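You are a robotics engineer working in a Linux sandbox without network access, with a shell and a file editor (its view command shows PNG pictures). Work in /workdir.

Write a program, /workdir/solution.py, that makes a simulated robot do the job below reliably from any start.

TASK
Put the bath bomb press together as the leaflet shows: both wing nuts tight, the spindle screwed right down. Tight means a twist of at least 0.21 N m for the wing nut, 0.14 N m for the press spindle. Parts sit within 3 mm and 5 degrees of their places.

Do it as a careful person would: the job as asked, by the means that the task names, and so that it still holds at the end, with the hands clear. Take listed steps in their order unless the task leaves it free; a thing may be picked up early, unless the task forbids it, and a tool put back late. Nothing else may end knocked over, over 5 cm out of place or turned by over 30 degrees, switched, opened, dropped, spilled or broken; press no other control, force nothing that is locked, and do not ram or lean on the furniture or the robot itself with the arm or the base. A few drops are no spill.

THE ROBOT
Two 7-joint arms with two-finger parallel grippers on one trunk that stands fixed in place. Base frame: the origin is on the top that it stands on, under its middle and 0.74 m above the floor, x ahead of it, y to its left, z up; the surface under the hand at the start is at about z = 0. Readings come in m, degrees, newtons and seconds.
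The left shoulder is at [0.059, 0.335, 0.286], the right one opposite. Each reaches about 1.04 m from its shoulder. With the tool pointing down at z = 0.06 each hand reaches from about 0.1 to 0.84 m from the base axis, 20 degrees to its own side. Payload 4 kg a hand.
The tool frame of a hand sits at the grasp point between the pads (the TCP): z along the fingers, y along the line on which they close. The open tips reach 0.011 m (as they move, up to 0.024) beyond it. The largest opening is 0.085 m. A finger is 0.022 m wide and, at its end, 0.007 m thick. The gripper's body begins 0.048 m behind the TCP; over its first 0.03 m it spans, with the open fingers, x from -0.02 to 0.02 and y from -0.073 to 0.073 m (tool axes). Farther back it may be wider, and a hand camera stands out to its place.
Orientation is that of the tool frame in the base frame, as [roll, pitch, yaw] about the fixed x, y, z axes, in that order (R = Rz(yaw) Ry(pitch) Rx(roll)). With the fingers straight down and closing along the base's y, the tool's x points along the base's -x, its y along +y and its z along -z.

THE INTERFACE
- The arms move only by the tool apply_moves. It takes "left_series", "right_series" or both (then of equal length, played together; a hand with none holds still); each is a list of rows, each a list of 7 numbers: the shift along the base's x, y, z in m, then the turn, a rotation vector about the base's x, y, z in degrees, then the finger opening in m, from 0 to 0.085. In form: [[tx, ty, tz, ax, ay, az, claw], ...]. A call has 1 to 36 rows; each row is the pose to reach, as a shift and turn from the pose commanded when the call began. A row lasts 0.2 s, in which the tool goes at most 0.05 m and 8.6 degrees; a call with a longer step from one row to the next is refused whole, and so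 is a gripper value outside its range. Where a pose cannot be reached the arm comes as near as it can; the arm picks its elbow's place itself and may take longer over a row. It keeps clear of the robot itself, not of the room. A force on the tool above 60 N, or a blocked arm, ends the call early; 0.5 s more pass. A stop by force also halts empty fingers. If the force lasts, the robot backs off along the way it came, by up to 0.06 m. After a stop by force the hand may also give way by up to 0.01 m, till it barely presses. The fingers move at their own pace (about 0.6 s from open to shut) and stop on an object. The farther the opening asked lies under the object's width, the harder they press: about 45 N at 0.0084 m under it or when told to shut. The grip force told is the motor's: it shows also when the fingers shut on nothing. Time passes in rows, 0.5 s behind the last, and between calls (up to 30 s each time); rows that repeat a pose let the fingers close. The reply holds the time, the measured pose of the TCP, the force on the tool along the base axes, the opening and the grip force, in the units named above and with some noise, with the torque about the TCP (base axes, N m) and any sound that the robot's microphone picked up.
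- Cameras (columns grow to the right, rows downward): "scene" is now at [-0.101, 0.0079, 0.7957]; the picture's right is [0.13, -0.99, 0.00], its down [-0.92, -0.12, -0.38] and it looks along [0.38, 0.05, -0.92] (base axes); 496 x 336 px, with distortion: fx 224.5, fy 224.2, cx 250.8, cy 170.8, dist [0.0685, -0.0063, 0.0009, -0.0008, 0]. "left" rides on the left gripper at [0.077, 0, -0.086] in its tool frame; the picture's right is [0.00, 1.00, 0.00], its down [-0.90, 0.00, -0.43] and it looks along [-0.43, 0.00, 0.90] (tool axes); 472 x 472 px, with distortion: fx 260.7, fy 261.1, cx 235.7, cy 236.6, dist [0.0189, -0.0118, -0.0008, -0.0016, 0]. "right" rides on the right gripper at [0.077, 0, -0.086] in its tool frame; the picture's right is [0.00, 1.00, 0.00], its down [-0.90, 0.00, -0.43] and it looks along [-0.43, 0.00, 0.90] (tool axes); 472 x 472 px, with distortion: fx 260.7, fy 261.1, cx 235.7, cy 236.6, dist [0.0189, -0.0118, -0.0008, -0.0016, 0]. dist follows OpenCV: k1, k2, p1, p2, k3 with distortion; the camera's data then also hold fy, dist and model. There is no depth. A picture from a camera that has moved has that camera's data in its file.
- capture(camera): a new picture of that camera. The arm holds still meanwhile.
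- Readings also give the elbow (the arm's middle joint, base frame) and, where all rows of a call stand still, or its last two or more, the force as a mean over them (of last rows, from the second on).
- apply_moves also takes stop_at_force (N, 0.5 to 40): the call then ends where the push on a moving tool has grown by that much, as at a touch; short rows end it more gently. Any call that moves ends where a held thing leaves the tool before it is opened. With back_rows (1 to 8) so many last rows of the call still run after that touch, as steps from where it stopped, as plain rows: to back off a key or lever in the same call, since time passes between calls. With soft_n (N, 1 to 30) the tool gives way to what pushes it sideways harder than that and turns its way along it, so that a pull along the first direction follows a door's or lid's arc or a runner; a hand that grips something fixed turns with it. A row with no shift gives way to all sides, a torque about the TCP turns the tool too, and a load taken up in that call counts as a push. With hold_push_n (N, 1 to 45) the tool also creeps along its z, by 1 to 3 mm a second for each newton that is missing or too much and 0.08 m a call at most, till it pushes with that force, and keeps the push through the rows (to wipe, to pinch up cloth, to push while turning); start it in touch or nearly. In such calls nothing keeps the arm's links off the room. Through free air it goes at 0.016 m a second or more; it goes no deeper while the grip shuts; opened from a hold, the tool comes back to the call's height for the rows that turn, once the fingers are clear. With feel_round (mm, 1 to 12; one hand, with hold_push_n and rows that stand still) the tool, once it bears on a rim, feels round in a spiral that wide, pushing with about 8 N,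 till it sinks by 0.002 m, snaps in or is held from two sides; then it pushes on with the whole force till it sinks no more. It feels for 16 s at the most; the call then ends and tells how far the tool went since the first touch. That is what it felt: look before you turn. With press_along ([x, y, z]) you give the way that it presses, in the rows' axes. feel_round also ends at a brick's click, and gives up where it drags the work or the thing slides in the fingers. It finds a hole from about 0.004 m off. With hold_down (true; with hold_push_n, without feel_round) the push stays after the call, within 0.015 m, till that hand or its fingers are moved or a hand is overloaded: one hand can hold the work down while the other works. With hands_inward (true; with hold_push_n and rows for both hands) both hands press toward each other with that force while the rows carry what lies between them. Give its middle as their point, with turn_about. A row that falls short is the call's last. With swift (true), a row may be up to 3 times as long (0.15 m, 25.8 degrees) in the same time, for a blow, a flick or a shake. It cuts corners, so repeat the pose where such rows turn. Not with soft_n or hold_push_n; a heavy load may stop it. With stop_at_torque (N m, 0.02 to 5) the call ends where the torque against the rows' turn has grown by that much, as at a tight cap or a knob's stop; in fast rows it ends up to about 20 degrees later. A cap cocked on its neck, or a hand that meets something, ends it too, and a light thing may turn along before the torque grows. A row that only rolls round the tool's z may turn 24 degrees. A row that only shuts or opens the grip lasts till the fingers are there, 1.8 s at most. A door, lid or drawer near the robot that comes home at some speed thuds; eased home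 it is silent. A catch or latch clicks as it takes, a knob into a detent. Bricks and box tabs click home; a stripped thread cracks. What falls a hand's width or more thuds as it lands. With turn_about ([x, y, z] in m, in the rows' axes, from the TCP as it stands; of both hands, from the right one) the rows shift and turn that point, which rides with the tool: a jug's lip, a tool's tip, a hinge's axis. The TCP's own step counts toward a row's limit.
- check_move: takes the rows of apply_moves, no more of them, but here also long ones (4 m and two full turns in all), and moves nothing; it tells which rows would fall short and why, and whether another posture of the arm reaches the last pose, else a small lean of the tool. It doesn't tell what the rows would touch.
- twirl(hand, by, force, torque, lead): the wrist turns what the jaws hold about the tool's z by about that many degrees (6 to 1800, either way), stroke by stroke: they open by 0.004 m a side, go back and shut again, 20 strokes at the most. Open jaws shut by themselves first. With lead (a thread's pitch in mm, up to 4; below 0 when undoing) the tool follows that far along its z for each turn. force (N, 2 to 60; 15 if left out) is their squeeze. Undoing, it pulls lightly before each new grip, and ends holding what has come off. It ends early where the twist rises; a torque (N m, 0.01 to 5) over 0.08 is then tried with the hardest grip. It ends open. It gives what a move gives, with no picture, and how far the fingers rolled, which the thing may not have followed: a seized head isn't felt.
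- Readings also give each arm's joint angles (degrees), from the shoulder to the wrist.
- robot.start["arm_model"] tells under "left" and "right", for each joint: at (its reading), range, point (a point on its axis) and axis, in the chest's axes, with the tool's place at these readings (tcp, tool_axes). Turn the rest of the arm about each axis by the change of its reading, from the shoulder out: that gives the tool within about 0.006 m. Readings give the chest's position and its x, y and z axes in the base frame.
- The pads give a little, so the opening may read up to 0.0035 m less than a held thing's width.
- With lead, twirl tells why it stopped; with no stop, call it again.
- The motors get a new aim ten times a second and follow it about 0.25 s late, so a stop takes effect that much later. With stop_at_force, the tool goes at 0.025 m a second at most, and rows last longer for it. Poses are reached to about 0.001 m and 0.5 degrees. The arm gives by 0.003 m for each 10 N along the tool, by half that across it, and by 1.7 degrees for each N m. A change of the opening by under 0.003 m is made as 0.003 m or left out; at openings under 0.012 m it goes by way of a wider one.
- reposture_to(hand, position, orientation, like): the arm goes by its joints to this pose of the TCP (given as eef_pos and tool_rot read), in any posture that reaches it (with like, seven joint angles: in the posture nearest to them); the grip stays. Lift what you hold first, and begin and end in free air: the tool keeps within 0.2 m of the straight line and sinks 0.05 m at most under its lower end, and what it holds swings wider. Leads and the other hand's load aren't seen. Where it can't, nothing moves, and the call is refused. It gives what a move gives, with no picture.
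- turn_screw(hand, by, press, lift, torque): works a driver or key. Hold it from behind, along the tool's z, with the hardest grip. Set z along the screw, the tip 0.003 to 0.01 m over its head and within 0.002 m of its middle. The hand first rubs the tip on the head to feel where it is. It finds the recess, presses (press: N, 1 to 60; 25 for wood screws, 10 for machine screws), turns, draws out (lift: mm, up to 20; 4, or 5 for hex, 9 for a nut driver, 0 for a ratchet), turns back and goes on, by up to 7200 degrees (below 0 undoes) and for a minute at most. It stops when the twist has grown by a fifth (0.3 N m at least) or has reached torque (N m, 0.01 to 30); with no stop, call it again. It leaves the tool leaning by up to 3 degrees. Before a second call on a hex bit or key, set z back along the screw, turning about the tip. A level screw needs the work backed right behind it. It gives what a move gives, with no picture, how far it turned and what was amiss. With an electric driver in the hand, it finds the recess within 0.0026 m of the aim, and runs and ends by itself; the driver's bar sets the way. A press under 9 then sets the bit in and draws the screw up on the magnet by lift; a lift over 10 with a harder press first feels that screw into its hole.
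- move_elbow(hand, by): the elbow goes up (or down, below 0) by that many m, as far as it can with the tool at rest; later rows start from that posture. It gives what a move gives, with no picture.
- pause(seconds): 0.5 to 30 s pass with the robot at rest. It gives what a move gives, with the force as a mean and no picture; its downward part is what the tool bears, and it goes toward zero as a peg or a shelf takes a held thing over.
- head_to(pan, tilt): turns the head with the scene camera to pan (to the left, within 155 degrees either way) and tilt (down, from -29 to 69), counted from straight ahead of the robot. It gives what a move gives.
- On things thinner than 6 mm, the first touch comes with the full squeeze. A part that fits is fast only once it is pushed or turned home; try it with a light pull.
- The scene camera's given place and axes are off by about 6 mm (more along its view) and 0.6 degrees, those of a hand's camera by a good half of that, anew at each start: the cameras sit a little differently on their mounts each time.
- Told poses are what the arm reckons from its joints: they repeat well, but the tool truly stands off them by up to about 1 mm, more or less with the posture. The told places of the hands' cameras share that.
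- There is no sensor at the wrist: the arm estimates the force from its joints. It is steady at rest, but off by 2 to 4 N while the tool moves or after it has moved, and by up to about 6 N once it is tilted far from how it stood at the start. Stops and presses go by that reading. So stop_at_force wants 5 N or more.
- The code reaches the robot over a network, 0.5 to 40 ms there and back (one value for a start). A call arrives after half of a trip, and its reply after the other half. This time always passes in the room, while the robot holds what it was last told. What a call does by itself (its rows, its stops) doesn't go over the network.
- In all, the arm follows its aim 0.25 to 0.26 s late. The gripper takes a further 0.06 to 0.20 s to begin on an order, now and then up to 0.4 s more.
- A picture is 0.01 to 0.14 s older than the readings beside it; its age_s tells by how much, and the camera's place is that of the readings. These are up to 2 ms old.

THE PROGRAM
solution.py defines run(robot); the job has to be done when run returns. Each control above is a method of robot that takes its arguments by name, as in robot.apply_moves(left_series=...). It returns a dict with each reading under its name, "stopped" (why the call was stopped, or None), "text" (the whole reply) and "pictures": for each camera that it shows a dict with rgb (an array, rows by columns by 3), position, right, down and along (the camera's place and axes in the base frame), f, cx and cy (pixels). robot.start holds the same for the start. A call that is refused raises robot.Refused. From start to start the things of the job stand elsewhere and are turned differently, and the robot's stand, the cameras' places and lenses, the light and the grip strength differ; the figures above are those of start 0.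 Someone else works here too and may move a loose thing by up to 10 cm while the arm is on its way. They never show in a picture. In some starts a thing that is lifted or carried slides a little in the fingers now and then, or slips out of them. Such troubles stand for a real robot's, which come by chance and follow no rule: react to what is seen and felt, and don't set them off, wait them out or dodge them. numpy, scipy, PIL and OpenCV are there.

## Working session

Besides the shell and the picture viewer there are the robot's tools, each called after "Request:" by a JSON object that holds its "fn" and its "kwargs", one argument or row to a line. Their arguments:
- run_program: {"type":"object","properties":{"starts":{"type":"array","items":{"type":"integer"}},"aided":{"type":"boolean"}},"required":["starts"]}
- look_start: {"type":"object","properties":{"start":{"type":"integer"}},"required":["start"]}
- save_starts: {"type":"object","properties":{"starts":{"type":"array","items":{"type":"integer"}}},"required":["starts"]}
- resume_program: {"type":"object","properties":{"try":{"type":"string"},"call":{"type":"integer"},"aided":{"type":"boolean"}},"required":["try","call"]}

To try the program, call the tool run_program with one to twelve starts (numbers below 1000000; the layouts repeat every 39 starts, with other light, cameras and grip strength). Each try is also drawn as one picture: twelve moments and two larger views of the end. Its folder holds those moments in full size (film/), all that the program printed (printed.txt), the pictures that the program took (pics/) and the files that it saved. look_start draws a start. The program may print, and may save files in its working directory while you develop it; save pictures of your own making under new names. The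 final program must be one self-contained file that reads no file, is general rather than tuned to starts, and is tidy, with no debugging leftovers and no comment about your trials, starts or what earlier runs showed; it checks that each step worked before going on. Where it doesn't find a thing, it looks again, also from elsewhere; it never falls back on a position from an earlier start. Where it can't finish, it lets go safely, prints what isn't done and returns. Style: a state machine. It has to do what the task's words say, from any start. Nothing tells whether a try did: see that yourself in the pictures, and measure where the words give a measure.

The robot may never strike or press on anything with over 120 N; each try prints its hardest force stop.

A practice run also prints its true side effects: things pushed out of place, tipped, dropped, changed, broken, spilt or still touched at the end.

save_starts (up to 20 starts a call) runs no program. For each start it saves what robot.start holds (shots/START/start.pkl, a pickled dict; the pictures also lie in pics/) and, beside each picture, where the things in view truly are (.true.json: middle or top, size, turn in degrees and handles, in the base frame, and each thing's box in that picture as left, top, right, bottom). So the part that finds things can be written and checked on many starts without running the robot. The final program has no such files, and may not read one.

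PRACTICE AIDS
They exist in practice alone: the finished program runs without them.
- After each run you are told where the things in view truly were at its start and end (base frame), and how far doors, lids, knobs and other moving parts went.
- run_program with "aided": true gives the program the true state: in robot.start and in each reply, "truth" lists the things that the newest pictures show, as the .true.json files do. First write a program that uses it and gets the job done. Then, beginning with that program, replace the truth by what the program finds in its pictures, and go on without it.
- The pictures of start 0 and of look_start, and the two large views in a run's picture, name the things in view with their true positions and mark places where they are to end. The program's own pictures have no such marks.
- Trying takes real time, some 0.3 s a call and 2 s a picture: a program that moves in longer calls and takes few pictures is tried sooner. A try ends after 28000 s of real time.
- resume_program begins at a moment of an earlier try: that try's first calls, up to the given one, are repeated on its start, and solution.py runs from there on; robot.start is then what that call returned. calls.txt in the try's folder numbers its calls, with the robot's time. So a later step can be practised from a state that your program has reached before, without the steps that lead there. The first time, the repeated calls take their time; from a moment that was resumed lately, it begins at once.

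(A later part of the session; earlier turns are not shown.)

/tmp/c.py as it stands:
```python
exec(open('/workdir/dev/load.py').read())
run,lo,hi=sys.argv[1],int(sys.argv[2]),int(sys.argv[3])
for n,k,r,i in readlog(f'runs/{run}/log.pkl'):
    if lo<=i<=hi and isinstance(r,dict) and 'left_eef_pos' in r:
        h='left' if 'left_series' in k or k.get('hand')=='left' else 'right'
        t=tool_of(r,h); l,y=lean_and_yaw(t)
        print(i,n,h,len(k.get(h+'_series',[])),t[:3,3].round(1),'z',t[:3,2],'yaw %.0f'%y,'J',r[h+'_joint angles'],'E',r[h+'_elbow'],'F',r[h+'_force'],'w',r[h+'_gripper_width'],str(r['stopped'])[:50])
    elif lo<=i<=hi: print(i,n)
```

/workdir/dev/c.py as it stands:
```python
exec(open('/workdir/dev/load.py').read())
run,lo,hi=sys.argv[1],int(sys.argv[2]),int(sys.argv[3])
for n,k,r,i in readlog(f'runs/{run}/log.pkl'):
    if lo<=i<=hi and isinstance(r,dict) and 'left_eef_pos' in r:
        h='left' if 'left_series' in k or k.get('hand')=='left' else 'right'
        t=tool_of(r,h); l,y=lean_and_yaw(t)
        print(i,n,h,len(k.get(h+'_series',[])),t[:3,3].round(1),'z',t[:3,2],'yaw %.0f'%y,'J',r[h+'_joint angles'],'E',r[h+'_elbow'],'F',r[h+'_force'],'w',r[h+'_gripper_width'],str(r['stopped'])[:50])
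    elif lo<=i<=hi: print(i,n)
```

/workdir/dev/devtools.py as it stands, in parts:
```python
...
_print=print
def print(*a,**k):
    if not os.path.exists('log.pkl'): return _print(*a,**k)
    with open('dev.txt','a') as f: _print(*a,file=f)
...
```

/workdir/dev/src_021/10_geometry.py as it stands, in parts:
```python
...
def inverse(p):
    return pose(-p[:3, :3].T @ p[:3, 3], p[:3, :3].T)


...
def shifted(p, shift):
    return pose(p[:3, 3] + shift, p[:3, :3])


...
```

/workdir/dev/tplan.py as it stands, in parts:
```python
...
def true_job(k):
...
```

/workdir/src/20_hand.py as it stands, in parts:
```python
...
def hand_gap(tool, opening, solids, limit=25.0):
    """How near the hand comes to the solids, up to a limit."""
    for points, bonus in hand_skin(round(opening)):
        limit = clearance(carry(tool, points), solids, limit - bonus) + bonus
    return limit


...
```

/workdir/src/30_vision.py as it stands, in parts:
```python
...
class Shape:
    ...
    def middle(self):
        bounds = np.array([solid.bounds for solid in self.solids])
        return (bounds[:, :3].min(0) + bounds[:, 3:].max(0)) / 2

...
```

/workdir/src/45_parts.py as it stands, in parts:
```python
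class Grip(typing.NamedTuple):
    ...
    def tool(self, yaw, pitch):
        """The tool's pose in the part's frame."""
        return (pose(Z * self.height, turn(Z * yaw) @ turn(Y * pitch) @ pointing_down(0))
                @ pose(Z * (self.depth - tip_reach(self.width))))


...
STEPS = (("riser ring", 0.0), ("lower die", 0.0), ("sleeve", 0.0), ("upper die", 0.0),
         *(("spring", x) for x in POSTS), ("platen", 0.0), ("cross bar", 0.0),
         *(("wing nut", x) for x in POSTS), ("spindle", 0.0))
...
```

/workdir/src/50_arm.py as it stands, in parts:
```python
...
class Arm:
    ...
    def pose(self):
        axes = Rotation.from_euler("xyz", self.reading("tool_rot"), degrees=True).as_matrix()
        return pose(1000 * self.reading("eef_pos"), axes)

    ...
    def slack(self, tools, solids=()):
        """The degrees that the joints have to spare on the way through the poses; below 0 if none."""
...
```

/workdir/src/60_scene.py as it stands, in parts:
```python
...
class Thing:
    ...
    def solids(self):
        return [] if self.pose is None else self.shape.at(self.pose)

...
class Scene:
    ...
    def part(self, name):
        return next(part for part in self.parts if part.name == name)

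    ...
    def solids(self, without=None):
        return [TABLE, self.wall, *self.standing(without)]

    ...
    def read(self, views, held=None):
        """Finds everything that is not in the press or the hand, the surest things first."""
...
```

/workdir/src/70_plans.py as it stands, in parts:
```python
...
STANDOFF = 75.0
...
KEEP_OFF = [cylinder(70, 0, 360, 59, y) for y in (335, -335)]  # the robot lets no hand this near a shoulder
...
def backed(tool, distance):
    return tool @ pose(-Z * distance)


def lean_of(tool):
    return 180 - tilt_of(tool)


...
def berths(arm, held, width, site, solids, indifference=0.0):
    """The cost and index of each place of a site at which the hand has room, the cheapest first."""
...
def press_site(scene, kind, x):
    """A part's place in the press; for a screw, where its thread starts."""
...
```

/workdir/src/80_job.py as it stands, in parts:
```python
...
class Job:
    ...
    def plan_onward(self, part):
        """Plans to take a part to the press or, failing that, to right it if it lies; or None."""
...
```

```bash
cd /workdir && cat > /tmp/q.py <<'EOF'
exec(open('/workdir/dev/tplan.py').read().split("if __name__")[0])
for k in map(int,sys.argv[1:]):
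    job=true_job(k); sc=job.scene; L,R=job.rig.arms
    for job.step in range(6):
        p=next(p for p in sc.parts if p.name==STEPS[job.step][0] and not p.in_press); p.pose=job.seat; p.in_press=True
    job.step=6; job.part=p=sc.part('platen'); sol=sc.solids(p); site=press_site(sc,p.kind,0)
    plan=job.plan_onward(p); _print(k,p.middle.round(),'plan',plan and (plan.arm.side,round(plan.cost),round(lean_of(plan.tool))))
    if plan and not os.environ.get('V'): continue
    for arm in (L,R):
      for yaw in (0,180):
        o=''
        for pitch in np.arange(-45,46,15):
            t=p.pose@p.kind.grips[0].tool(yaw,pitch); way=[shifted(t,60*Z),backed(t,STANDOFF),backed(t,40),t]
            s0=arm.slack(way); s1=arm.slack(way,sol+KEEP_OFF)
            g=min(hand_gap(w,49,sol) for w in way[:3]); gk=min(hand_gap(w,49,KEEP_OFF) for w in way); g0=hand_gap(t,49,sol)
            b=next(berths(arm,inverse(t)@p.pose,40,site,sol,2.0),[-1])[0]
            o+=f' |{pitch}: s{s0:.0f}/{s1:.0f} g{g:.0f}/{g0:.0f}/k{gk:.0f} b{b:.0f}'
        _print('  ',arm.side[0],yaw,o)
EOF
python3 /tmp/q.py 7 19 16 4 8 20 30 36 18 22 26 33 38 1
```

```text
7 [ 197. -350.   24.] plan None
   l 0  |-45: s-1/-1 g17/-4/k-1 b-1 |-30: s3/3 g17/5/k-1 b7 |-15: s30/30 g17/8/k-1 b3 |0: s9/9 g17/10/k-1 b0 |15: s-1/-1 g17/8/k-1 b3 |30: s-1/-1 g19/5/k1 b8 |45: s-1/-1 g19/-4/k5 b-1
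   l 180  |-45: s-1/-1 g19/-4/k5 b-1 |-30: s-1/-1 g19/5/k1 b7 |-15: s-1/-1 g17/8/k-1 b3 |0: s1/1 g17/10/k-1 b0 |15: s3/3 g17/8/k-1 b3 |30: s3/3 g17/5/k-1 b8 |45: s-1/-1 g9/-4/k-1 b-1
   r 0  |-45: s-1/-1 g17/-4/k-1 b-1 |-30: s-1/-1 g17/5/k-1 b11 |-15: s-1/-1 g17/8/k-1 b4 |0: s-1/-1 g17/10/k-1 b2 |15: s-1/-1 g17/8/k-1 b4 |30: s-1/-1 g19/5/k1 b8 |45: s4/4 g19/-4/k5 b-1
   r 180  |-45: s-1/-1 g19/-4/k5 b-1 |-30: s-1/-1 g19/5/k1 b11 |-15: s-1/-1 g17/8/k-1 b4 |0: s-1/-1 g17/10/k-1 b2 |15: s-1/-1 g17/8/k-1 b4 |30: s-1/-1 g17/5/k-1 b8 |45: s-1/-1 g9/-4/k-1 b-1
19 [ 182. -315.   24.] plan None
   l 0  |-45: s-1/-1 g4/-4/k-14 b-1 |-30: s-1/-1 g3/3/k-15 b-1 |-15: s23/23 g3/3/k-15 b4 |0: s26/-1 g3/3/k-15 b1 |15: s-1/-1 g3/3/k-15 b5 |30: s-1/-1 g5/5/k-13 b9 |45: s-1/-1 g9/-4/k-9 b-1
   l 180  |-45: s-1/-1 g9/-4/k-9 b-1 |-30: s-1/-1 g5/5/k-13 b-1 |-15: s-1/-1 g3/3/k-15 b4 |0: s-1/-1 g3/3/k-15 b1 |15: s-1/-1 g3/3/k-15 b5 |30: s-1/-1 g3/3/k-15 b9 |45: s-1/-1 g4/-4/k-14 b-1
   r 0  |-45: s-1/-1 g4/-4/k-14 b-1 |-30: s-1/-1 g3/3/k-15 b8 |-15: s-1/-1 g3/3/k-15 b3 |0: s-1/-1 g3/3/k-15 b0 |15: s-1/-1 g3/3/k-15 b3 |30: s-1/-1 g5/5/k-13 b7 |45: s2/2 g9/-4/k-9 b-1
   r 180  |-45: s-1/-1 g9/-4/k-9 b-1 |-30: s-1/-1 g5/5/k-13 b8 |-15: s-1/-1 g3/3/k-15 b3 |0: s-1/-1 g3/3/k-15 b0 |15: s-1/-1 g3/3/k-15 b3 |30: s-1/-1 g3/3/k-15 b7 |45: s-1/-1 g4/-4/k-14 b-1
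16 [ 192. -313.   24.] plan None
   l 0  |-45: s-1/-1 g19/-4/k2 b-1 |-30: s-1/-1 g16/5/k-2 b10 |-15: s24/24 g13/8/k-5 b4 |0: s26/26 g13/10/k-5 b2 |15: s-1/-1 g13/8/k-5 b4 |30: s-1/-1 g13/5/k-5 b8 |45: s-1/-1 g13/-4/k-5 b-1
   l 180  |-45: s-1/-1 g13/-4/k-5 b-1 |-30: s-1/-1 g13/5/k-5 b10 |-15: s-1/-1 g13/8/k-5 b4 |0: s-1/-1 g13/10/k-5 b2 |15: s1/1 g13/8/k-5 b4 |30: s-1/-1 g16/5/k-2 b8 |45: s-1/-1 g19/-4/k2 b-1
   r 0  |-45: s-1/-1 g19/-4/k2 b-1 |-30: s-1/-1 g16/5/k-2 b8 |-15: s-1/-1 g13/8/k-5 b3 |0: s-1/-1 g13/10/k-5 b0 |15: s-1/-1 g13/8/k-5 b3 |30: s-1/-1 g13/5/k-5 b7 |45: s-1/-1 g13/-4/k-5 b-1
   r 180  |-45: s-1/-1 g13/-4/k-5 b-1 |-30: s-1/-1 g13/5/k-5 b8 |-15: s-1/-1 g13/8/k-5 b3 |0: s-1/-1 g13/10/k-5 b0 |15: s-1/-1 g13/8/k-5 b3 |30: s-1/-1 g16/5/k-2 b7 |45: s3/3 g19/-4/k2 b-1
4 [ 199. -290.   24.] plan ('left', 6, 0)
8 [ 181. -267.   24.] plan ('left', 12, 8)
20 [ 189. -266.   24.] plan ('left', 6, 0)
30 [ 160. -242.   24.] plan ('left', 16, 15)
36 [ 202. -276.   24.] plan ('left', 6, 0)
18 [ 182. -107.   24.] plan ('left', 4, 0)
22 [ 234. -141.   24.] plan ('left', 5, 0)
26 [ 212. -254.   24.] plan ('left', 5, 0)
33 [ 179. -220.   24.] plan ('left', 6, 0)
38 [ 169. -205.   24.] plan ('left', 4, 0)
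1 [ 208. -275.   24.] plan ('left', 5, 0)
```

```bash
cd /workdir && ls runs/025_start7; tail -c 1500 runs/025_start7/printed.txt; python3 - <<'EOF'
import pickle,numpy as np
for run in ('025_start7','025_start19','025_start16'):
    f=open(f'/workdir/runs/{run}/log.pkl','rb'); last={}
    while 1:
        try: name,kw,r,n=pickle.load(f)
        except EOFError: break
        if isinstance(r,str): continue
        for t in r.get('truth') or []:
            if 'board' in t['name'] or t['name'] in('press platen','cross bar'):
                c=np.round(1000*np.array(t['centre']))
                if t['name'] not in last or np.abs(c-last[t['name']]).max()>2: last[t['name']]=c; print(run[4:],n,t['name'][:12],c,t['yaw'],t['tilt'])
print(t)
EOF
```

```text
calls.txt
cp
dev.txt
film
film.png
fits
log.pkl
pics
printed.txt
solution.py
start7 0 press platen [ 197. -350.   24.] -91.0 0
start7 0 cross bar [ 262. -351.   29.] -91.0 0
start7 0 bar and nut  [ 257. -351.   21.] -91.0 0
start7 0 die and spri [276. 173.  18.] -89.0 0
start7 255 press platen [ 173. -351.   24.] -90.0 0
start7 272 press platen [ 149. -369.    8.] -91.0 12
start19 0 press platen [ 182. -315.   24.] -77.0 0
start19 0 cross bar [ 246. -301.   29.] -77.0 0
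start19 0 bar and nut  [ 241. -302.   21.] -77.0 0
start19 0 die and spri [338. 272.  18.] -73.0 0
start19 271 press platen [ 181. -319.   23.] -77.0 0
start19 289 press platen [ 179. -326.   23.] -77.0 0
start19 323 press platen [ 178. -325.   37.] -77.0 13
start19 324 press platen [ 178. -328.   28.] -78.0 5
start19 325 press platen [ 178. -329.   23.] -77.0 0
start19 326 press platen [ 178. -327.   26.] -77.0 2
start19 341 press platen [ 178. -327.   23.] -77.0 0
start19 342 press platen [ 177. -325.   34.] -78.0 10
start19 343 press platen [ 177. -327.   23.] -77.0 0
start19 346 press platen [ 177. -330.   23.] -77.0 0
start19 347 press platen [ 177. -326.   23.] -77.0 0
start19 417 press platen [ 179. -351.   24.] -80.0 0
start19 434 press platen [ 183. -374.   23.] -80.0 2
start19 463 press platen [ 183. -375.   41.] -80.0 10
start19 465 press platen [291. -35. 207.] 25.0 1
start19 468 press platen [294. -13. 188.] -40.0 1
start19 470 press platen [294. -13. 175.] -40.0 1
start19 475 press platen [300. -16. 136.] -41.0 35
start19 476 press platen [304. -18. 131.] -40.0 36
start19 477 press platen [304. -18. 198.] -41.0 36
start19 479 press platen [294. -34. 215.] 24.0 34
start19 485 press platen [ 434. -490.   44.] 70.0 28
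start19 487 press platen [ 432. -490.   22.] 70.0 8
start19 488 press platen [ 433. -493.   17.] 70.0 8
start19 489 press platen [ 432. -494.    4.] 70.0 0
start19 516 press platen [ 431. -493.   22.] 70.0 0
start19 518 press platen [309. -27. 207.] -155.0 1
start19 521 press platen [311. -26. 187.] 140.0 0
start19 526 press platen [310. -27. 311.] 140.0 0
start19 528 press platen [ 301. -540.  310.] 130.0 1
start19 548 press platen [388. -41. 207.] 167.0 1
start19 551 press platen [389. -42. 186.] 103.0 0
start19 553 press platen [389. -42. 176.] 102.0 1
start19 554 press platen [389. -41. 122.] 101.0 0
start16 0 press platen [ 192. -313.   24.] -87.0 0
start16 0 cross bar [ 257. -310.   29.] -87.0 0
start16 0 bar and nut  [ 252. -310.   21.] -87.0 0
start16 6 die and spri [254. 241.  18.] -88.0 0
start16 260 press platen [ 190. -314.   41.] -90.0 0
start16 262 press platen [461. 258.  18.] 57.0 0
start16 265 press platen [462. 259.   6.] 57.0 0
start16 282 press platen [462. 258.  22.] 57.0 0
start16 284 press platen [270. -17. 206.] 26.0 0
start16 287 press platen [271. -17. 185.] -39.0 1
start16 289 press platen [271. -16. 176.] -38.0 0
start16 294 press platen [271. -16. 122.] -39.0 0
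start16 316 cross bar [ 257. -310.   47.] -87.0 0
start16 318 cross bar [271. -16. 212.] 27.0 1
start16 321 cross bar [271. -16. 191.] -39.0 0
start16 323 cross bar [270. -16. 180.] -39.0 1
start16 328 cross bar [270. -16. 151.] -39.0 0
{'name': 'die and spring board', 'centre': [0.254, 0.241, 0.018], 'size': [0.24, 0.18, 0.036], 'yaw': -88.0, 'tilt': 0, 'foot_top_z': [0.0, 0.036]}
```

```bash
cd /workdir && python3 dev/show.py 025_start2 6 7 | cut -c1-900; python3 dev/c.py 025_start2 380 400 | cut -c1-220 | head -24
```

```text
== 025_start2

6 LOC platen [393 t587] seen 0.63 e[0.1 -0.4 -0.] t0.0/0 plan left cost 3.1 w 40 lean 0 yaw -104 to base True |appr399 seen 0.80 e[-0.5 -0.6 -0.0] t0.0/0 |gras402 gripped 40.1 17.4 |carr407 held 0.68 e[0.0 0.1 0.3] t0.2/0 held 0.61 base 0.65 |inse413 inserted 0.9 [0.2 0.1] [0.7 -1.6 0.1] |rele419 |veri421 base 0.63 seen 0.71 e[-0.2 -0.8 0.1] t0.2/0 |adva427
7 LOC cross bar [427 t625] seen 0.73 e[-0.0 -0.0 0.0] t0.0/0 plan right cost 1.8 w 30 lean 0 yaw -104 to base True |appr435 seen 0.86 e[0.0 -0.7 -0.0] t0.0/0 |gras439 gripped 30.0 18.9 |carr444 held 0.78 held 0.76 base 0.66 |inse451 inserted 1.1 [0.4 0.2] [-0.8 -1.1 5.7] |rele457 |veri459 base 0.76 seen 0.68 e[-0.0 0.2 -0.4] t0.2/0 |adva465
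380 apply_moves left 1 [317.2 140.9 267.6] z [ 0.01  0.01 -1.  ] yaw -158 J [41.3, 4.1, 4.5, 110.0, 0.8, 65.6, 120.5] E [0.086, 0.314, 0.706] F [1.4, 0.4, 0.3] w 0.0192 None
381 apply_moves left 1 [318.6 140.2 266.4] z [ 0.02  0.   -1.  ] yaw -158 J [41.0, 4.1, 4.7, 110.3, 0.4, 65.0, 121.1] E [0.087, 0.3141, 0.7051] F [1.2, -0.4, -0.4] w 0.0192 None
382 apply_moves left 1 [317.4 141.1 266.2] z [ 0.02  0.   -1.  ] yaw -158 J [41.0, 3.9, 4.6, 110.5, 0.4, 64.9, 121.0] E [0.0849, 0.3149, 0.7058] F [0.7, -0.4, -0.1] w 0.0192 None
383 apply_moves left 1 [317.9 140.7 266.7] z [ 0.01  0.   -1.  ] yaw -158 J [40.8, 4.1, 4.7, 110.1, 0.0, 65.4, 122.0] E [0.0869, 0.3138, 0.7049] F [1.5, -0.1, -0.2] w 0.0192 None
384 apply_moves left 36 [318.5 140.5 144.3] z [ 0.02  0.   -1.  ] yaw -158 J [43.7, 15.1, 8.3, 124.2, -2.0, 40.0, 123.4] E [0.1442, 0.257, 0.6919] F [2.1, 1.5, 2.3] w 0.0192 None
385 apply_moves left 4 [318.3 140.9 128.2] z [ 0.02  0.01 -1.  ] yaw -158 J [43.4, 17.2, 7.9, 125.6, -2.2, 36.6, 123.5] E [0.1551, 0.248, 0.6879] F [3.6, -0.1, 1.9] w 0.0192 None
386 apply_moves left 1 [317.2 140.6 127.8] z [ 0.01  0.   -1.  ] yaw -158 J [42.9, 17.4, 7.6, 125.4, -2.8, 36.9, 124.1] E [0.156, 0.248, 0.6868] F [1.1, 0.2, -0.6] w 0.0305 None
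387 apply_moves left 5 [317.  140.4 162.7] z [ 0.01  0.   -1.  ] yaw -158 J [43.1, 13.0, 7.5, 122.4, -1.6, 44.2, 122.9] E [0.133, 0.2688, 0.6958] F [1.6, -1.1, -1.7] w 0.0305 None
388 check_move
389 apply_moves left 1 [317.6 140.2 150.6] z [ 0.  0. -1.] yaw -150 J [43.6, 14.7, 8.6, 123.0, -2.8, 42.3, 116.5] E [0.1422, 0.2591, 0.692] F [1.5, -1.8, 0.7] w 0.0305 None
390 capture
391 check_move
392 apply_moves left 12 [318.3 139.5 150.5] z [ 0. -0. -1.] yaw -60 J [60.5, 15.8, 29.9, 123.5, -11.5, 43.3, 37.0] E [0.1231, 0.2312, 0.6901] F [0.6, 0.2, -1.0] w 0.0305 None
393 capture
394 check_move
395 apply_moves left 11 [208.  -75.5 107.3] z [ 0.  0. -1.] yaw -120 J [77.2, 31.1, 10.6, 106.1, -7.7, 43.5, 57.6] E [0.114, 0.118, 0.646] F [1.3, 0.4, 1.2] w 0.0605 None
396 capture
397 check_move
398 apply_moves left 13 [207.5 -75.  107.5] z [-0. -0. -1.] yaw -30 J [94.3, 34.0, 35.9, 107.2, -26.8, 47.1, -14.5] E [0.0491, 0.0919, 0.6318] F [0.7, -0.6, 0.4] w 0.0605 None
399 capture
400 check_move
```

```bash
cd /workdir && cat src/10_geometry.py | sed -n 95,206p; python3 - <<'EOF'
import pickle,numpy as np,glob
# moves of things while no hand was within 12 cm of them or holding
for run in sorted(glob.glob('/workdir/runs/02[0-5]*/log.pkl')):
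    f=open(run,'rb'); last={}; near={}; out=[]
    while 1:
        try: name,kw,r,n=pickle.load(f)
        except Exception: break
        if isinstance(r,str): continue
        if 'left_eef_pos' in r:
            for k,(c,_) in last.items():
                d=min(np.linalg.norm(1000*np.array(r[s+'_eef_pos'])-c) for s in('left','right')); near[k]=min(near.get(k,999),d)
        for t in r.get('truth') or []:
            k=t['name']
            if k in('return spring','wing nut'): continue
            c=np.round(1000*np.array(t['centre']))
            if k in last and np.abs(c-last[k][0]).max()>8 and abs(c[2]-last[k][0][2])<3 and c[2]<70: out.append(f"{n}:{k[-8:]} {(c-last[k][0])[:2]} near{near.get(k,999):.0f}")
            last[k]=(c,n); near[k]=999
    if out: print(run.split('/')[3],*out)
EOF
```

```text
def about(point, vector):
    """The motion that turns things about a point."""
    return pose(point) @ spun(vector) @ pose(-np.asarray(point))


class Solid:
    """A box, or a cylinder about its z (a tube if it has a bore)."""

    def __init__(self, frame, half, is_round=False, bore=0.0):
        self.frame, self.half = frame, np.asarray(half, float)
        self.is_round, self.bore = is_round, bore

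    def at(self, p):
        return Solid(p @ self.frame, self.half, self.is_round, self.bore)

    def bounds(self):
        reach = np.abs(self.frame[:3, :3]) @ self.half
        return [*(self.frame[:3, 3] - reach).tolist(), *(self.frame[:3, 3] + reach).tolist()]

    def local(self, points):
        return (points - self.frame[:3, 3]) @ self.frame[:3, :3]

    def distance(self, points):
        x, y, z = np.abs(self.local(points)).T
        if self.is_round:
            radius = np.hypot(x, y)
            gaps = [radius - self.half[0], self.bore - radius if self.bore else -1e3, z - self.half[2]]
        else:
            gaps = [x - self.half[0], y - self.half[1], z - self.half[2]]
        outside = np.sqrt(sum(np.maximum(gap, 0) ** 2 for gap in gaps))
        return outside + np.minimum(functools.reduce(np.maximum, gaps), 0)

    def hides(self, points, eye, slack=0.0):
        """Which of the points does the solid, shrunk by slack, hide from the eye?"""
        start = self.local(points)
        way = self.local(eye) - start
        way[np.abs(way) < 1e-9] = 1e-9
        half = np.maximum(self.half - slack, 0.01)
        flat = slice(2, 3) if self.is_round else slice(0, 3)
        ends = np.stack([(sign * half[flat] - start[:, flat]) / way[:, flat] for sign in (-1, 1)])
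        enter, leave = np.maximum(ends.min(0).max(1), 0), np.minimum(ends.max(0).min(1), 1)
        if not self.is_round:
            return enter < leave
        a, b = (way[:, :2] ** 2).sum(1), (way[:, :2] * start[:, :2]).sum(1)

        def crossing(radius):
            root = np.sqrt(np.maximum(b * b - a * ((start[:, :2] ** 2).sum(1) - radius ** 2), 0))
            return (-b - root) / a, (-b + root) / a

        first, last = crossing(half[0])
        enter, leave = np.maximum(enter, first), np.minimum(leave, last)
        if not self.bore:
            return enter < leave
        first, last = crossing(self.bore + slack)
        return (enter < leave) & ((enter < first) | (leave > last))

    def skin(self, spacing):
        """Points all over the surface."""
        def marks(h):
            return np.linspace(-h, h, max(2, math.ceil(2 * h / spacing) + 1))

        if self.is_round:
            radius, height = self.half[0], self.half[2]
            rings = [(radius, z) for z in marks(height)]
            rings += [(r, z) for r in np.arange(radius - spacing, self.bore, -spacing)
                      for z in (-height, height)]
            points = np.concatenate([circle(r, z, max(6, math.ceil(6.3 * r / spacing)))
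                                     for r, z in rings])
        else:
            points = np.stack(np.meshgrid(*map(marks, self.half)), -1).reshape(-1, 3)
            points = points[(np.abs(points) >= self.half - 1e-6).any(1)]
        return carry(self.frame, points)


def circle(radius, z, count):
    angles = np.arange(count) * 2 * np.pi / count
    return np.stack([radius * np.cos(angles), radius * np.sin(angles), np.full(count, z)], -1)


def box(xs, ys, zs):
    spans = np.array([xs, ys, zs], float)
    return Solid(pose(spans.mean(1)), np.abs(spans[:, 1] - spans[:, 0]) / 2)


def cylinder(radius, low, high, x=0.0, y=0.0, bore=0.0):
    return Solid(pose((x, y, (low + high) / 2)), (radius, radius, (high - low) / 2), True, bore)


def rod(a, b, radius):
    return Solid(pose((a + b) / 2, swing_onto(Z, unit(b - a))), (radius, radius, np.linalg.norm(b - a) / 2), True)


def clearance(points, solids, limit=40.0):
    """The least distance from the points to the solids, up to a limit."""
    low, high = points.min(0).tolist(), points.max(0).tolist()
    for solid in solids:
        x0, y0, z0, x1, y1, z1 = solid.bounds
        if max(x0 - high[0], y0 - high[1], z0 - high[2], low[0] - x1, low[1] - y1, low[2] - z1) < limit:
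            limit = min(limit, float(solid.distance(points).min()))
    return limit


def height_over(points, floors):
    """How high the lowest of the points stands over the level boxes under it."""
    gaps = [math.inf]
    for floor in floors:
        local = floor.local(points)
        over = (np.abs(local[:, :2]) < floor.half[:2] - 2).all(1) & (local[:, 2] > -floor.half[2] - 2)
        gaps.extend(local[over, 2] - floor.half[2])
    return min(gaps)
021_start10 215:pper die [ 10. -53.] near86 216:pper die [  8. -45.] near113
024_start1 36:ser ring [20.  8.] near79 38:ser ring [43. 17.] near999
024_start2 36:pper die [ 40. -46.] near103
025_start19 417:s platen [  2. -23.] near72 434:s platen [  4. -23.] near72 485:ser ring [ 78. -15.] near460 485:ower die [ 79. -15.] near460 485:d sleeve [ 80. -16.] near461
025_start7 255:s platen [-24.  -1.] near22
```

```bash
cd /workdir && python3 - <<'EOF'
import glob,re,collections,numpy as np
D=collections.defaultdict(list)
for f in sorted(glob.glob('/workdir/runs/02[0-5]*/dev.txt')):
    part=None
    for l in open(f):
        if l.startswith('['): w=l.split(']')[1].split(); st=w[1]; part=' '.join(w[2:])
        m=re.match(r'\s+(held|seen) ([\d.]+)',l)
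        if m: D[(m[1],st if m[1]=='seen' else '',part)].append(float(m[2]))
for k in sorted(D):
    v=np.sort(D[k]); print(k,len(v),'low',v[:7],'med',np.median(v))
EOF
sed -n 150,304p src/30_vision.py
```

```text
('held', '', 'cross bar') 32 low [0.58 0.6  0.61 0.61 0.65 0.66 0.72] med 0.79
('held', '', 'lower die') 43 low [0.47 0.52 0.55 0.55 0.57 0.58 0.58] med 0.64
('held', '', 'platen') 42 low [0.14 0.14 0.28 0.28 0.29 0.29 0.43] med 0.595
('held', '', 'riser ring') 48 low [0.58 0.59 0.59 0.6  0.63 0.67 0.69] med 0.73
('held', '', 'sleeve') 42 low [0.64 0.67 0.7  0.7  0.71 0.71 0.72] med 0.79
('held', '', 'spindle') 55 low [0.36 0.36 0.38 0.39 0.4  0.41 0.42] med 0.47
('held', '', 'spring') 93 low [0.33 0.44 0.45 0.45 0.45 0.47 0.5 ] med 0.7
('held', '', 'upper die') 42 low [0.44 0.45 0.47 0.51 0.53 0.53 0.53] med 0.655
('held', '', 'wing nut') 120 low [0.31 0.32 0.37 0.37 0.38 0.38 0.4 ] med 0.56
('seen', 'approach', 'cross bar') 16 low [0.63 0.8  0.8  0.81 0.83 0.83 0.84] med 0.85
('seen', 'approach', 'lower die') 22 low [0.42 0.42 0.42 0.44 0.45 0.46 0.48] med 0.54
('seen', 'approach', 'platen') 19 low [0.38 0.58 0.62 0.68 0.71 0.73 0.74] med 0.78
('seen', 'approach', 'riser ring') 29 low [0.23 0.27 0.46 0.54 0.54 0.58 0.59] med 0.66
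('seen', 'approach', 'sleeve') 22 low [0.37 0.46 0.46 0.47 0.47 0.5  0.51] med 0.57
('seen', 'approach', 'spindle') 32 low [0.31 0.36 0.43 0.44 0.45 0.47 0.49] med 0.565
('seen', 'approach', 'spring') 52 low [0.03 0.13 0.23 0.3  0.34 0.34 0.35] med 0.5
('seen', 'approach', 'upper die') 22 low [0.28 0.35 0.35 0.37 0.38 0.38 0.38] med 0.435
('seen', 'approach', 'wing nut') 83 low [0.24 0.32 0.37 0.37 0.39 0.41 0.43] med 0.57
('seen', 'locate', 'cross bar') 16 low [0.67 0.69 0.69 0.73 0.74 0.77 0.78] med 0.79
('seen', 'locate', 'lower die') 23 low [0.43 0.43 0.43 0.45 0.47 0.48 0.49] med 0.52
('seen', 'locate', 'platen') 42 low [0.27 0.32 0.35 0.36 0.42 0.48 0.52] med 0.69
('seen', 'locate', 'riser ring') 31 low [0.26 0.35 0.42 0.52 0.53 0.53 0.6 ] med 0.66
('seen', 'locate', 'sleeve') 22 low [0.44 0.45 0.47 0.48 0.5  0.5  0.51] med 0.54
('seen', 'locate', 'spindle') 59 low [0.07 0.07 0.07 0.07 0.08 0.08 0.08] med 0.39
('seen', 'locate', 'spring') 98 low [0.07 0.07 0.1  0.11 0.14 0.14 0.16] med 0.385
('seen', 'locate', 'upper die') 25 low [0.18 0.37 0.38 0.43 0.43 0.45 0.46] med 0.5
('seen', 'locate', 'wing nut') 95 low [0.15 0.16 0.17 0.19 0.2  0.3  0.38] med 0.54
('seen', 'verify', 'cross bar') 16 low [0.51 0.59 0.62 0.63 0.64 0.67 0.67] med 0.68
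('seen', 'verify', 'lower die') 21 low [0.51 0.55 0.57 0.6  0.6  0.61 0.62] med 0.66
('seen', 'verify', 'platen') 16 low [0.49 0.54 0.57 0.6  0.61 0.63 0.64] med 0.645
('seen', 'verify', 'riser ring') 21 low [0.42 0.43 0.45 0.47 0.48 0.5  0.51] med 0.53
('seen', 'verify', 'sleeve') 21 low [0.41 0.45 0.45 0.45 0.45 0.45 0.46] med 0.49
('seen', 'verify', 'spindle') 11 low [0.33 0.4  0.47 0.53 0.53 0.55 0.55] med 0.55
('seen', 'verify', 'spring') 39 low [0.19 0.21 0.24 0.24 0.29 0.37 0.44] med 0.6
('seen', 'verify', 'upper die') 21 low [0.41 0.47 0.48 0.49 0.5  0.52 0.53] med 0.55
('seen', 'verify', 'wing nut') 29 low [0.07 0.1  0.14 0.36 0.4  0.41 0.45] med 0.5


def oblong(half_x, half_y, z, x=0.0, y=0.0, spacing=5.0):
    signs = [(-1, -1), (1, -1), (1, 1), (-1, 1), (-1, -1)]
    return stroke([(x + a * half_x, y + b * half_y, z) for a, b in signs], spacing)


class Shape:
    """A thing's solids, the edges that show in a picture, its colour and points that have it."""

    def __init__(self, solids, edges, hue=None, marks=()):
        self.solids, self.edges = solids, np.concatenate(edges)
        self.hue, self.marks = hue, np.array(marks, float)

    def at(self, p):
        return [solid.at(p) for solid in self.solids]

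    def skin(self):
        return np.concatenate([solid.skin(np.clip(solid.half.max() / 4, 2, 6)) for solid in self.solids])

    def middle(self):
        bounds = np.array([solid.bounds for solid in self.solids])
        return (bounds[:, :3].min(0) + bounds[:, 3:].max(0)) / 2

    def radius(self):
        return np.linalg.norm(self.skin - self.middle, axis=1).max()

    def plan(self, p, most=60):
        """Points and tangents of the level edges that show from above."""
        points, tangents = carry(p, self.edges[:, :3]), self.edges[:, 3:6] @ p[:3, :3].T
        points += self.edges[:, 6:] * unit(cross(tangents, Z))
        seen = np.abs(tangents[:, 2]) < 0.6
        for solid in self.at(p):
            seen[seen] = solid.distance(points[seen] + 3 * Z) > 0.3
        keep = np.unique(np.linspace(0, seen.sum() - 1, most).astype(int))
        return points[seen][keep], tangents[seen][keep]

    def colour_match(self, p, views, others=()):
        """How well the views show the shape's hue at its marks."""
        marks, values = carry(p, self.marks), [np.zeros(1)]
        for view in views:
            seen = view.free(view.project(marks))
            for solid in others:
                seen[seen] = ~solid.hides(marks[seen], view.eye)
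            values.append(sample(view.hue(self.hue), view.project(marks))[seen])
        return float(np.concatenate(values).mean())

    def outline(self, p, view, others=()):
        """Points and tangents of the edges that the view shows of the shape at pose p."""
        points, tangents = carry(p, self.edges[:, :3]), self.edges[:, 3:6] @ p[:3, :3].T
        radius = self.edges[:, 6:]
        toward = view.eye - points
        toward -= tangents * (toward * tangents).sum(1, keepdims=True)
        lean = np.abs(radius) / np.maximum(np.linalg.norm(toward, axis=1, keepdims=True), 1e-6)
        points = points + np.abs(radius) * np.minimum(lean, 1) * unit(toward)
        points += radius * np.sqrt(np.maximum(1 - lean ** 2, 0)) * cross(tangents, unit(toward))
        seen = (lean[:, 0] < 0.7) & view.within(view.project(points))
        seen &= np.linalg.norm(cross(tangents, unit(view.eye - points)), axis=1) > 0.2
        for solids, slack in ((self.at(p), 0.35), (view.blinds, -1.0), (others, 0.35)):
            for solid in solids:
                seen[seen] = ~solid.hides(points[seen], view.eye, slack)
        return points[seen], tangents[seen]


class Coil(Shape):
    """A spring, which is told from other things by the even pitch of its turns."""

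    PITCH, RADIUS = 7.14, 8.6
    HEIGHTS = np.arange(9, 93, 0.5)

    def colour_match(self, p, views, others=()):
        axis, window = carry(p, np.outer(self.HEIGHTS, Z)), np.hanning(len(self.HEIGHTS))
        scores, weights = [0.7], [0.25]
        for view in views:
            side = unit(cross(view.eye - axis, p[:3, 2]))
            front = cross(p[:3, 2], side)
            lines = view.project(np.stack([axis + self.RADIUS * (math.cos(a) * front + math.sin(a) * side)
                                           for a in np.radians((-60, -30, 0, 30, 60))]))
            seen = view.free(lines[2])
            for solid in others:
                seen[seen] = ~solid.hides((axis + self.RADIUS * front)[seen], view.eye)
            shades = np.log(sample(view.rgb, lines).mean(-1) + 0.1)
            waves = (shades - cv2.blur(shades, (29, 1))) * np.exp(2j * np.pi * self.HEIGHTS / self.PITCH)
            depth = 2 * np.abs(waves @ (window * seen)).mean() / (window @ seen + 1)
            scale = np.linalg.norm(lines[2, -1] - lines[2, 0]) / np.ptp(self.HEIGHTS)
            scores.append(1.5 * ramp(depth, 0.015, max(0.03, 0.09 * scale - 0.01)))
            weights.append(ramp(scale, 0.45, 0.8) * ramp(seen.mean(), 0.4, 0.8))
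        return super().colour_match(p, views, others) * np.average(scores, weights=weights)

    def overlaid(self, p, views):
        """A lying spring has no clean outline: the pose near p, its y level, that best covers the wire in the views."""
        def spread(sides, heights, weight):
            return [(0, y, z, weight / len(sides) / len(heights)) for y in sides for z in heights]

        along = range(3, 100, 8)
        probes = np.array(spread((-8, -4, 0, 4, 8), along, 3) + spread((-15, -12, 12, 15), along, -1.5)
                          + spread((-4, 4), (1, 4, 98, 101), 1) + spread((-4, 4), (-8, -4, 106, 110), -1))
        poses = [about(carry(p, self.middle), Z * yaw) @ p @ pose((0, side, slide))
                 for yaw in range(-14, 15, 2) for side in range(-6, 7) for slide in range(-20, 21, 2)]
        points = np.array([carry(q, probes[:, :3]) for q in poses])
        cover = sum(np.where(view.free(pixels), sample(view.hue(self.hue), pixels), 0.5)
                    for view in views for pixels in [view.project(points)])
        return poses[np.argmax(cover @ probes[:, 3])]


class Fit(typing.NamedTuple):
    pose: np.ndarray
    support: float
    count: int


def pixel_rates(view, points, normals, centre):
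    """How the points' pixels move along the normals with a shift and a turn about the centre."""
    pixels = view.project(points)
    shift = np.stack([((view.project(points + 0.1 * axis) - pixels) * normals).sum(1) / 0.1
                      for axis in (X, Y, Z)], 1)
    return np.c_[shift, np.radians(cross(points - centre, shift))]


def fit(shape, start, views, spread, reaches=(6, 4, 2.5, 1.5, 1.5), others=(), axes=None, prior=None):
    """Draws a shape's edges onto the pictures' edges.

    spread tells how far the pose may stray from the prior: three shifts and three turns,
    along the given axes. The fit's support is the share of the edges that were found.
    """
    prior = start if prior is None else prior
    frame = np.kron(np.eye(2), np.eye(3) if axes is None else axes)
    stiffness = frame @ np.diag(1 / np.square(spread)) @ frame.T
    p, support, count = start, 0.0, 0
    for reach in reaches:
        rates, offsets, clarity = [], [], []
        for view in views:
            points, tangents = shape.outline(p, view, others)
            if len(points):
                pixels, normals = view.across(points, tangents)
                offset, clear = view.edge_near(pixels, normals, reach, shape.hue)
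                rates.append(pixel_rates(view, points, normals, p[:3, 3]))
                offsets.append(offset)
                clarity.append(clear)
        if not rates:
            return Fit(p, 0.0, 0)
        rates, offsets, clarity = map(np.concatenate, (rates, offsets, clarity))
        strayed = np.r_[p[:3, 3] - prior[:3, 3], turn_of(p[:3, :3] @ prior[:3, :3].T)]
        change = np.zeros(6)
        for scale in (reach, reach / 2, reach / 3, reach / 3):
            weights = clarity / (1 + ((offsets - rates @ change) / scale) ** 2) / scale ** 2 / 4
            change = np.linalg.solve(rates.T @ (weights[:, None] * rates) + stiffness,
                                     rates.T @ (weights * offsets) - stiffness @ strayed)
        p = pose(p[:3, 3] + change[:3], turn(change[3:]) @ p[:3, :3])
        support = float(np.mean(clarity * np.exp(-0.5 * ((offsets - rates @ change) / 0.6) ** 2)))
        count = len(offsets)
    return Fit(p, support, count)
```

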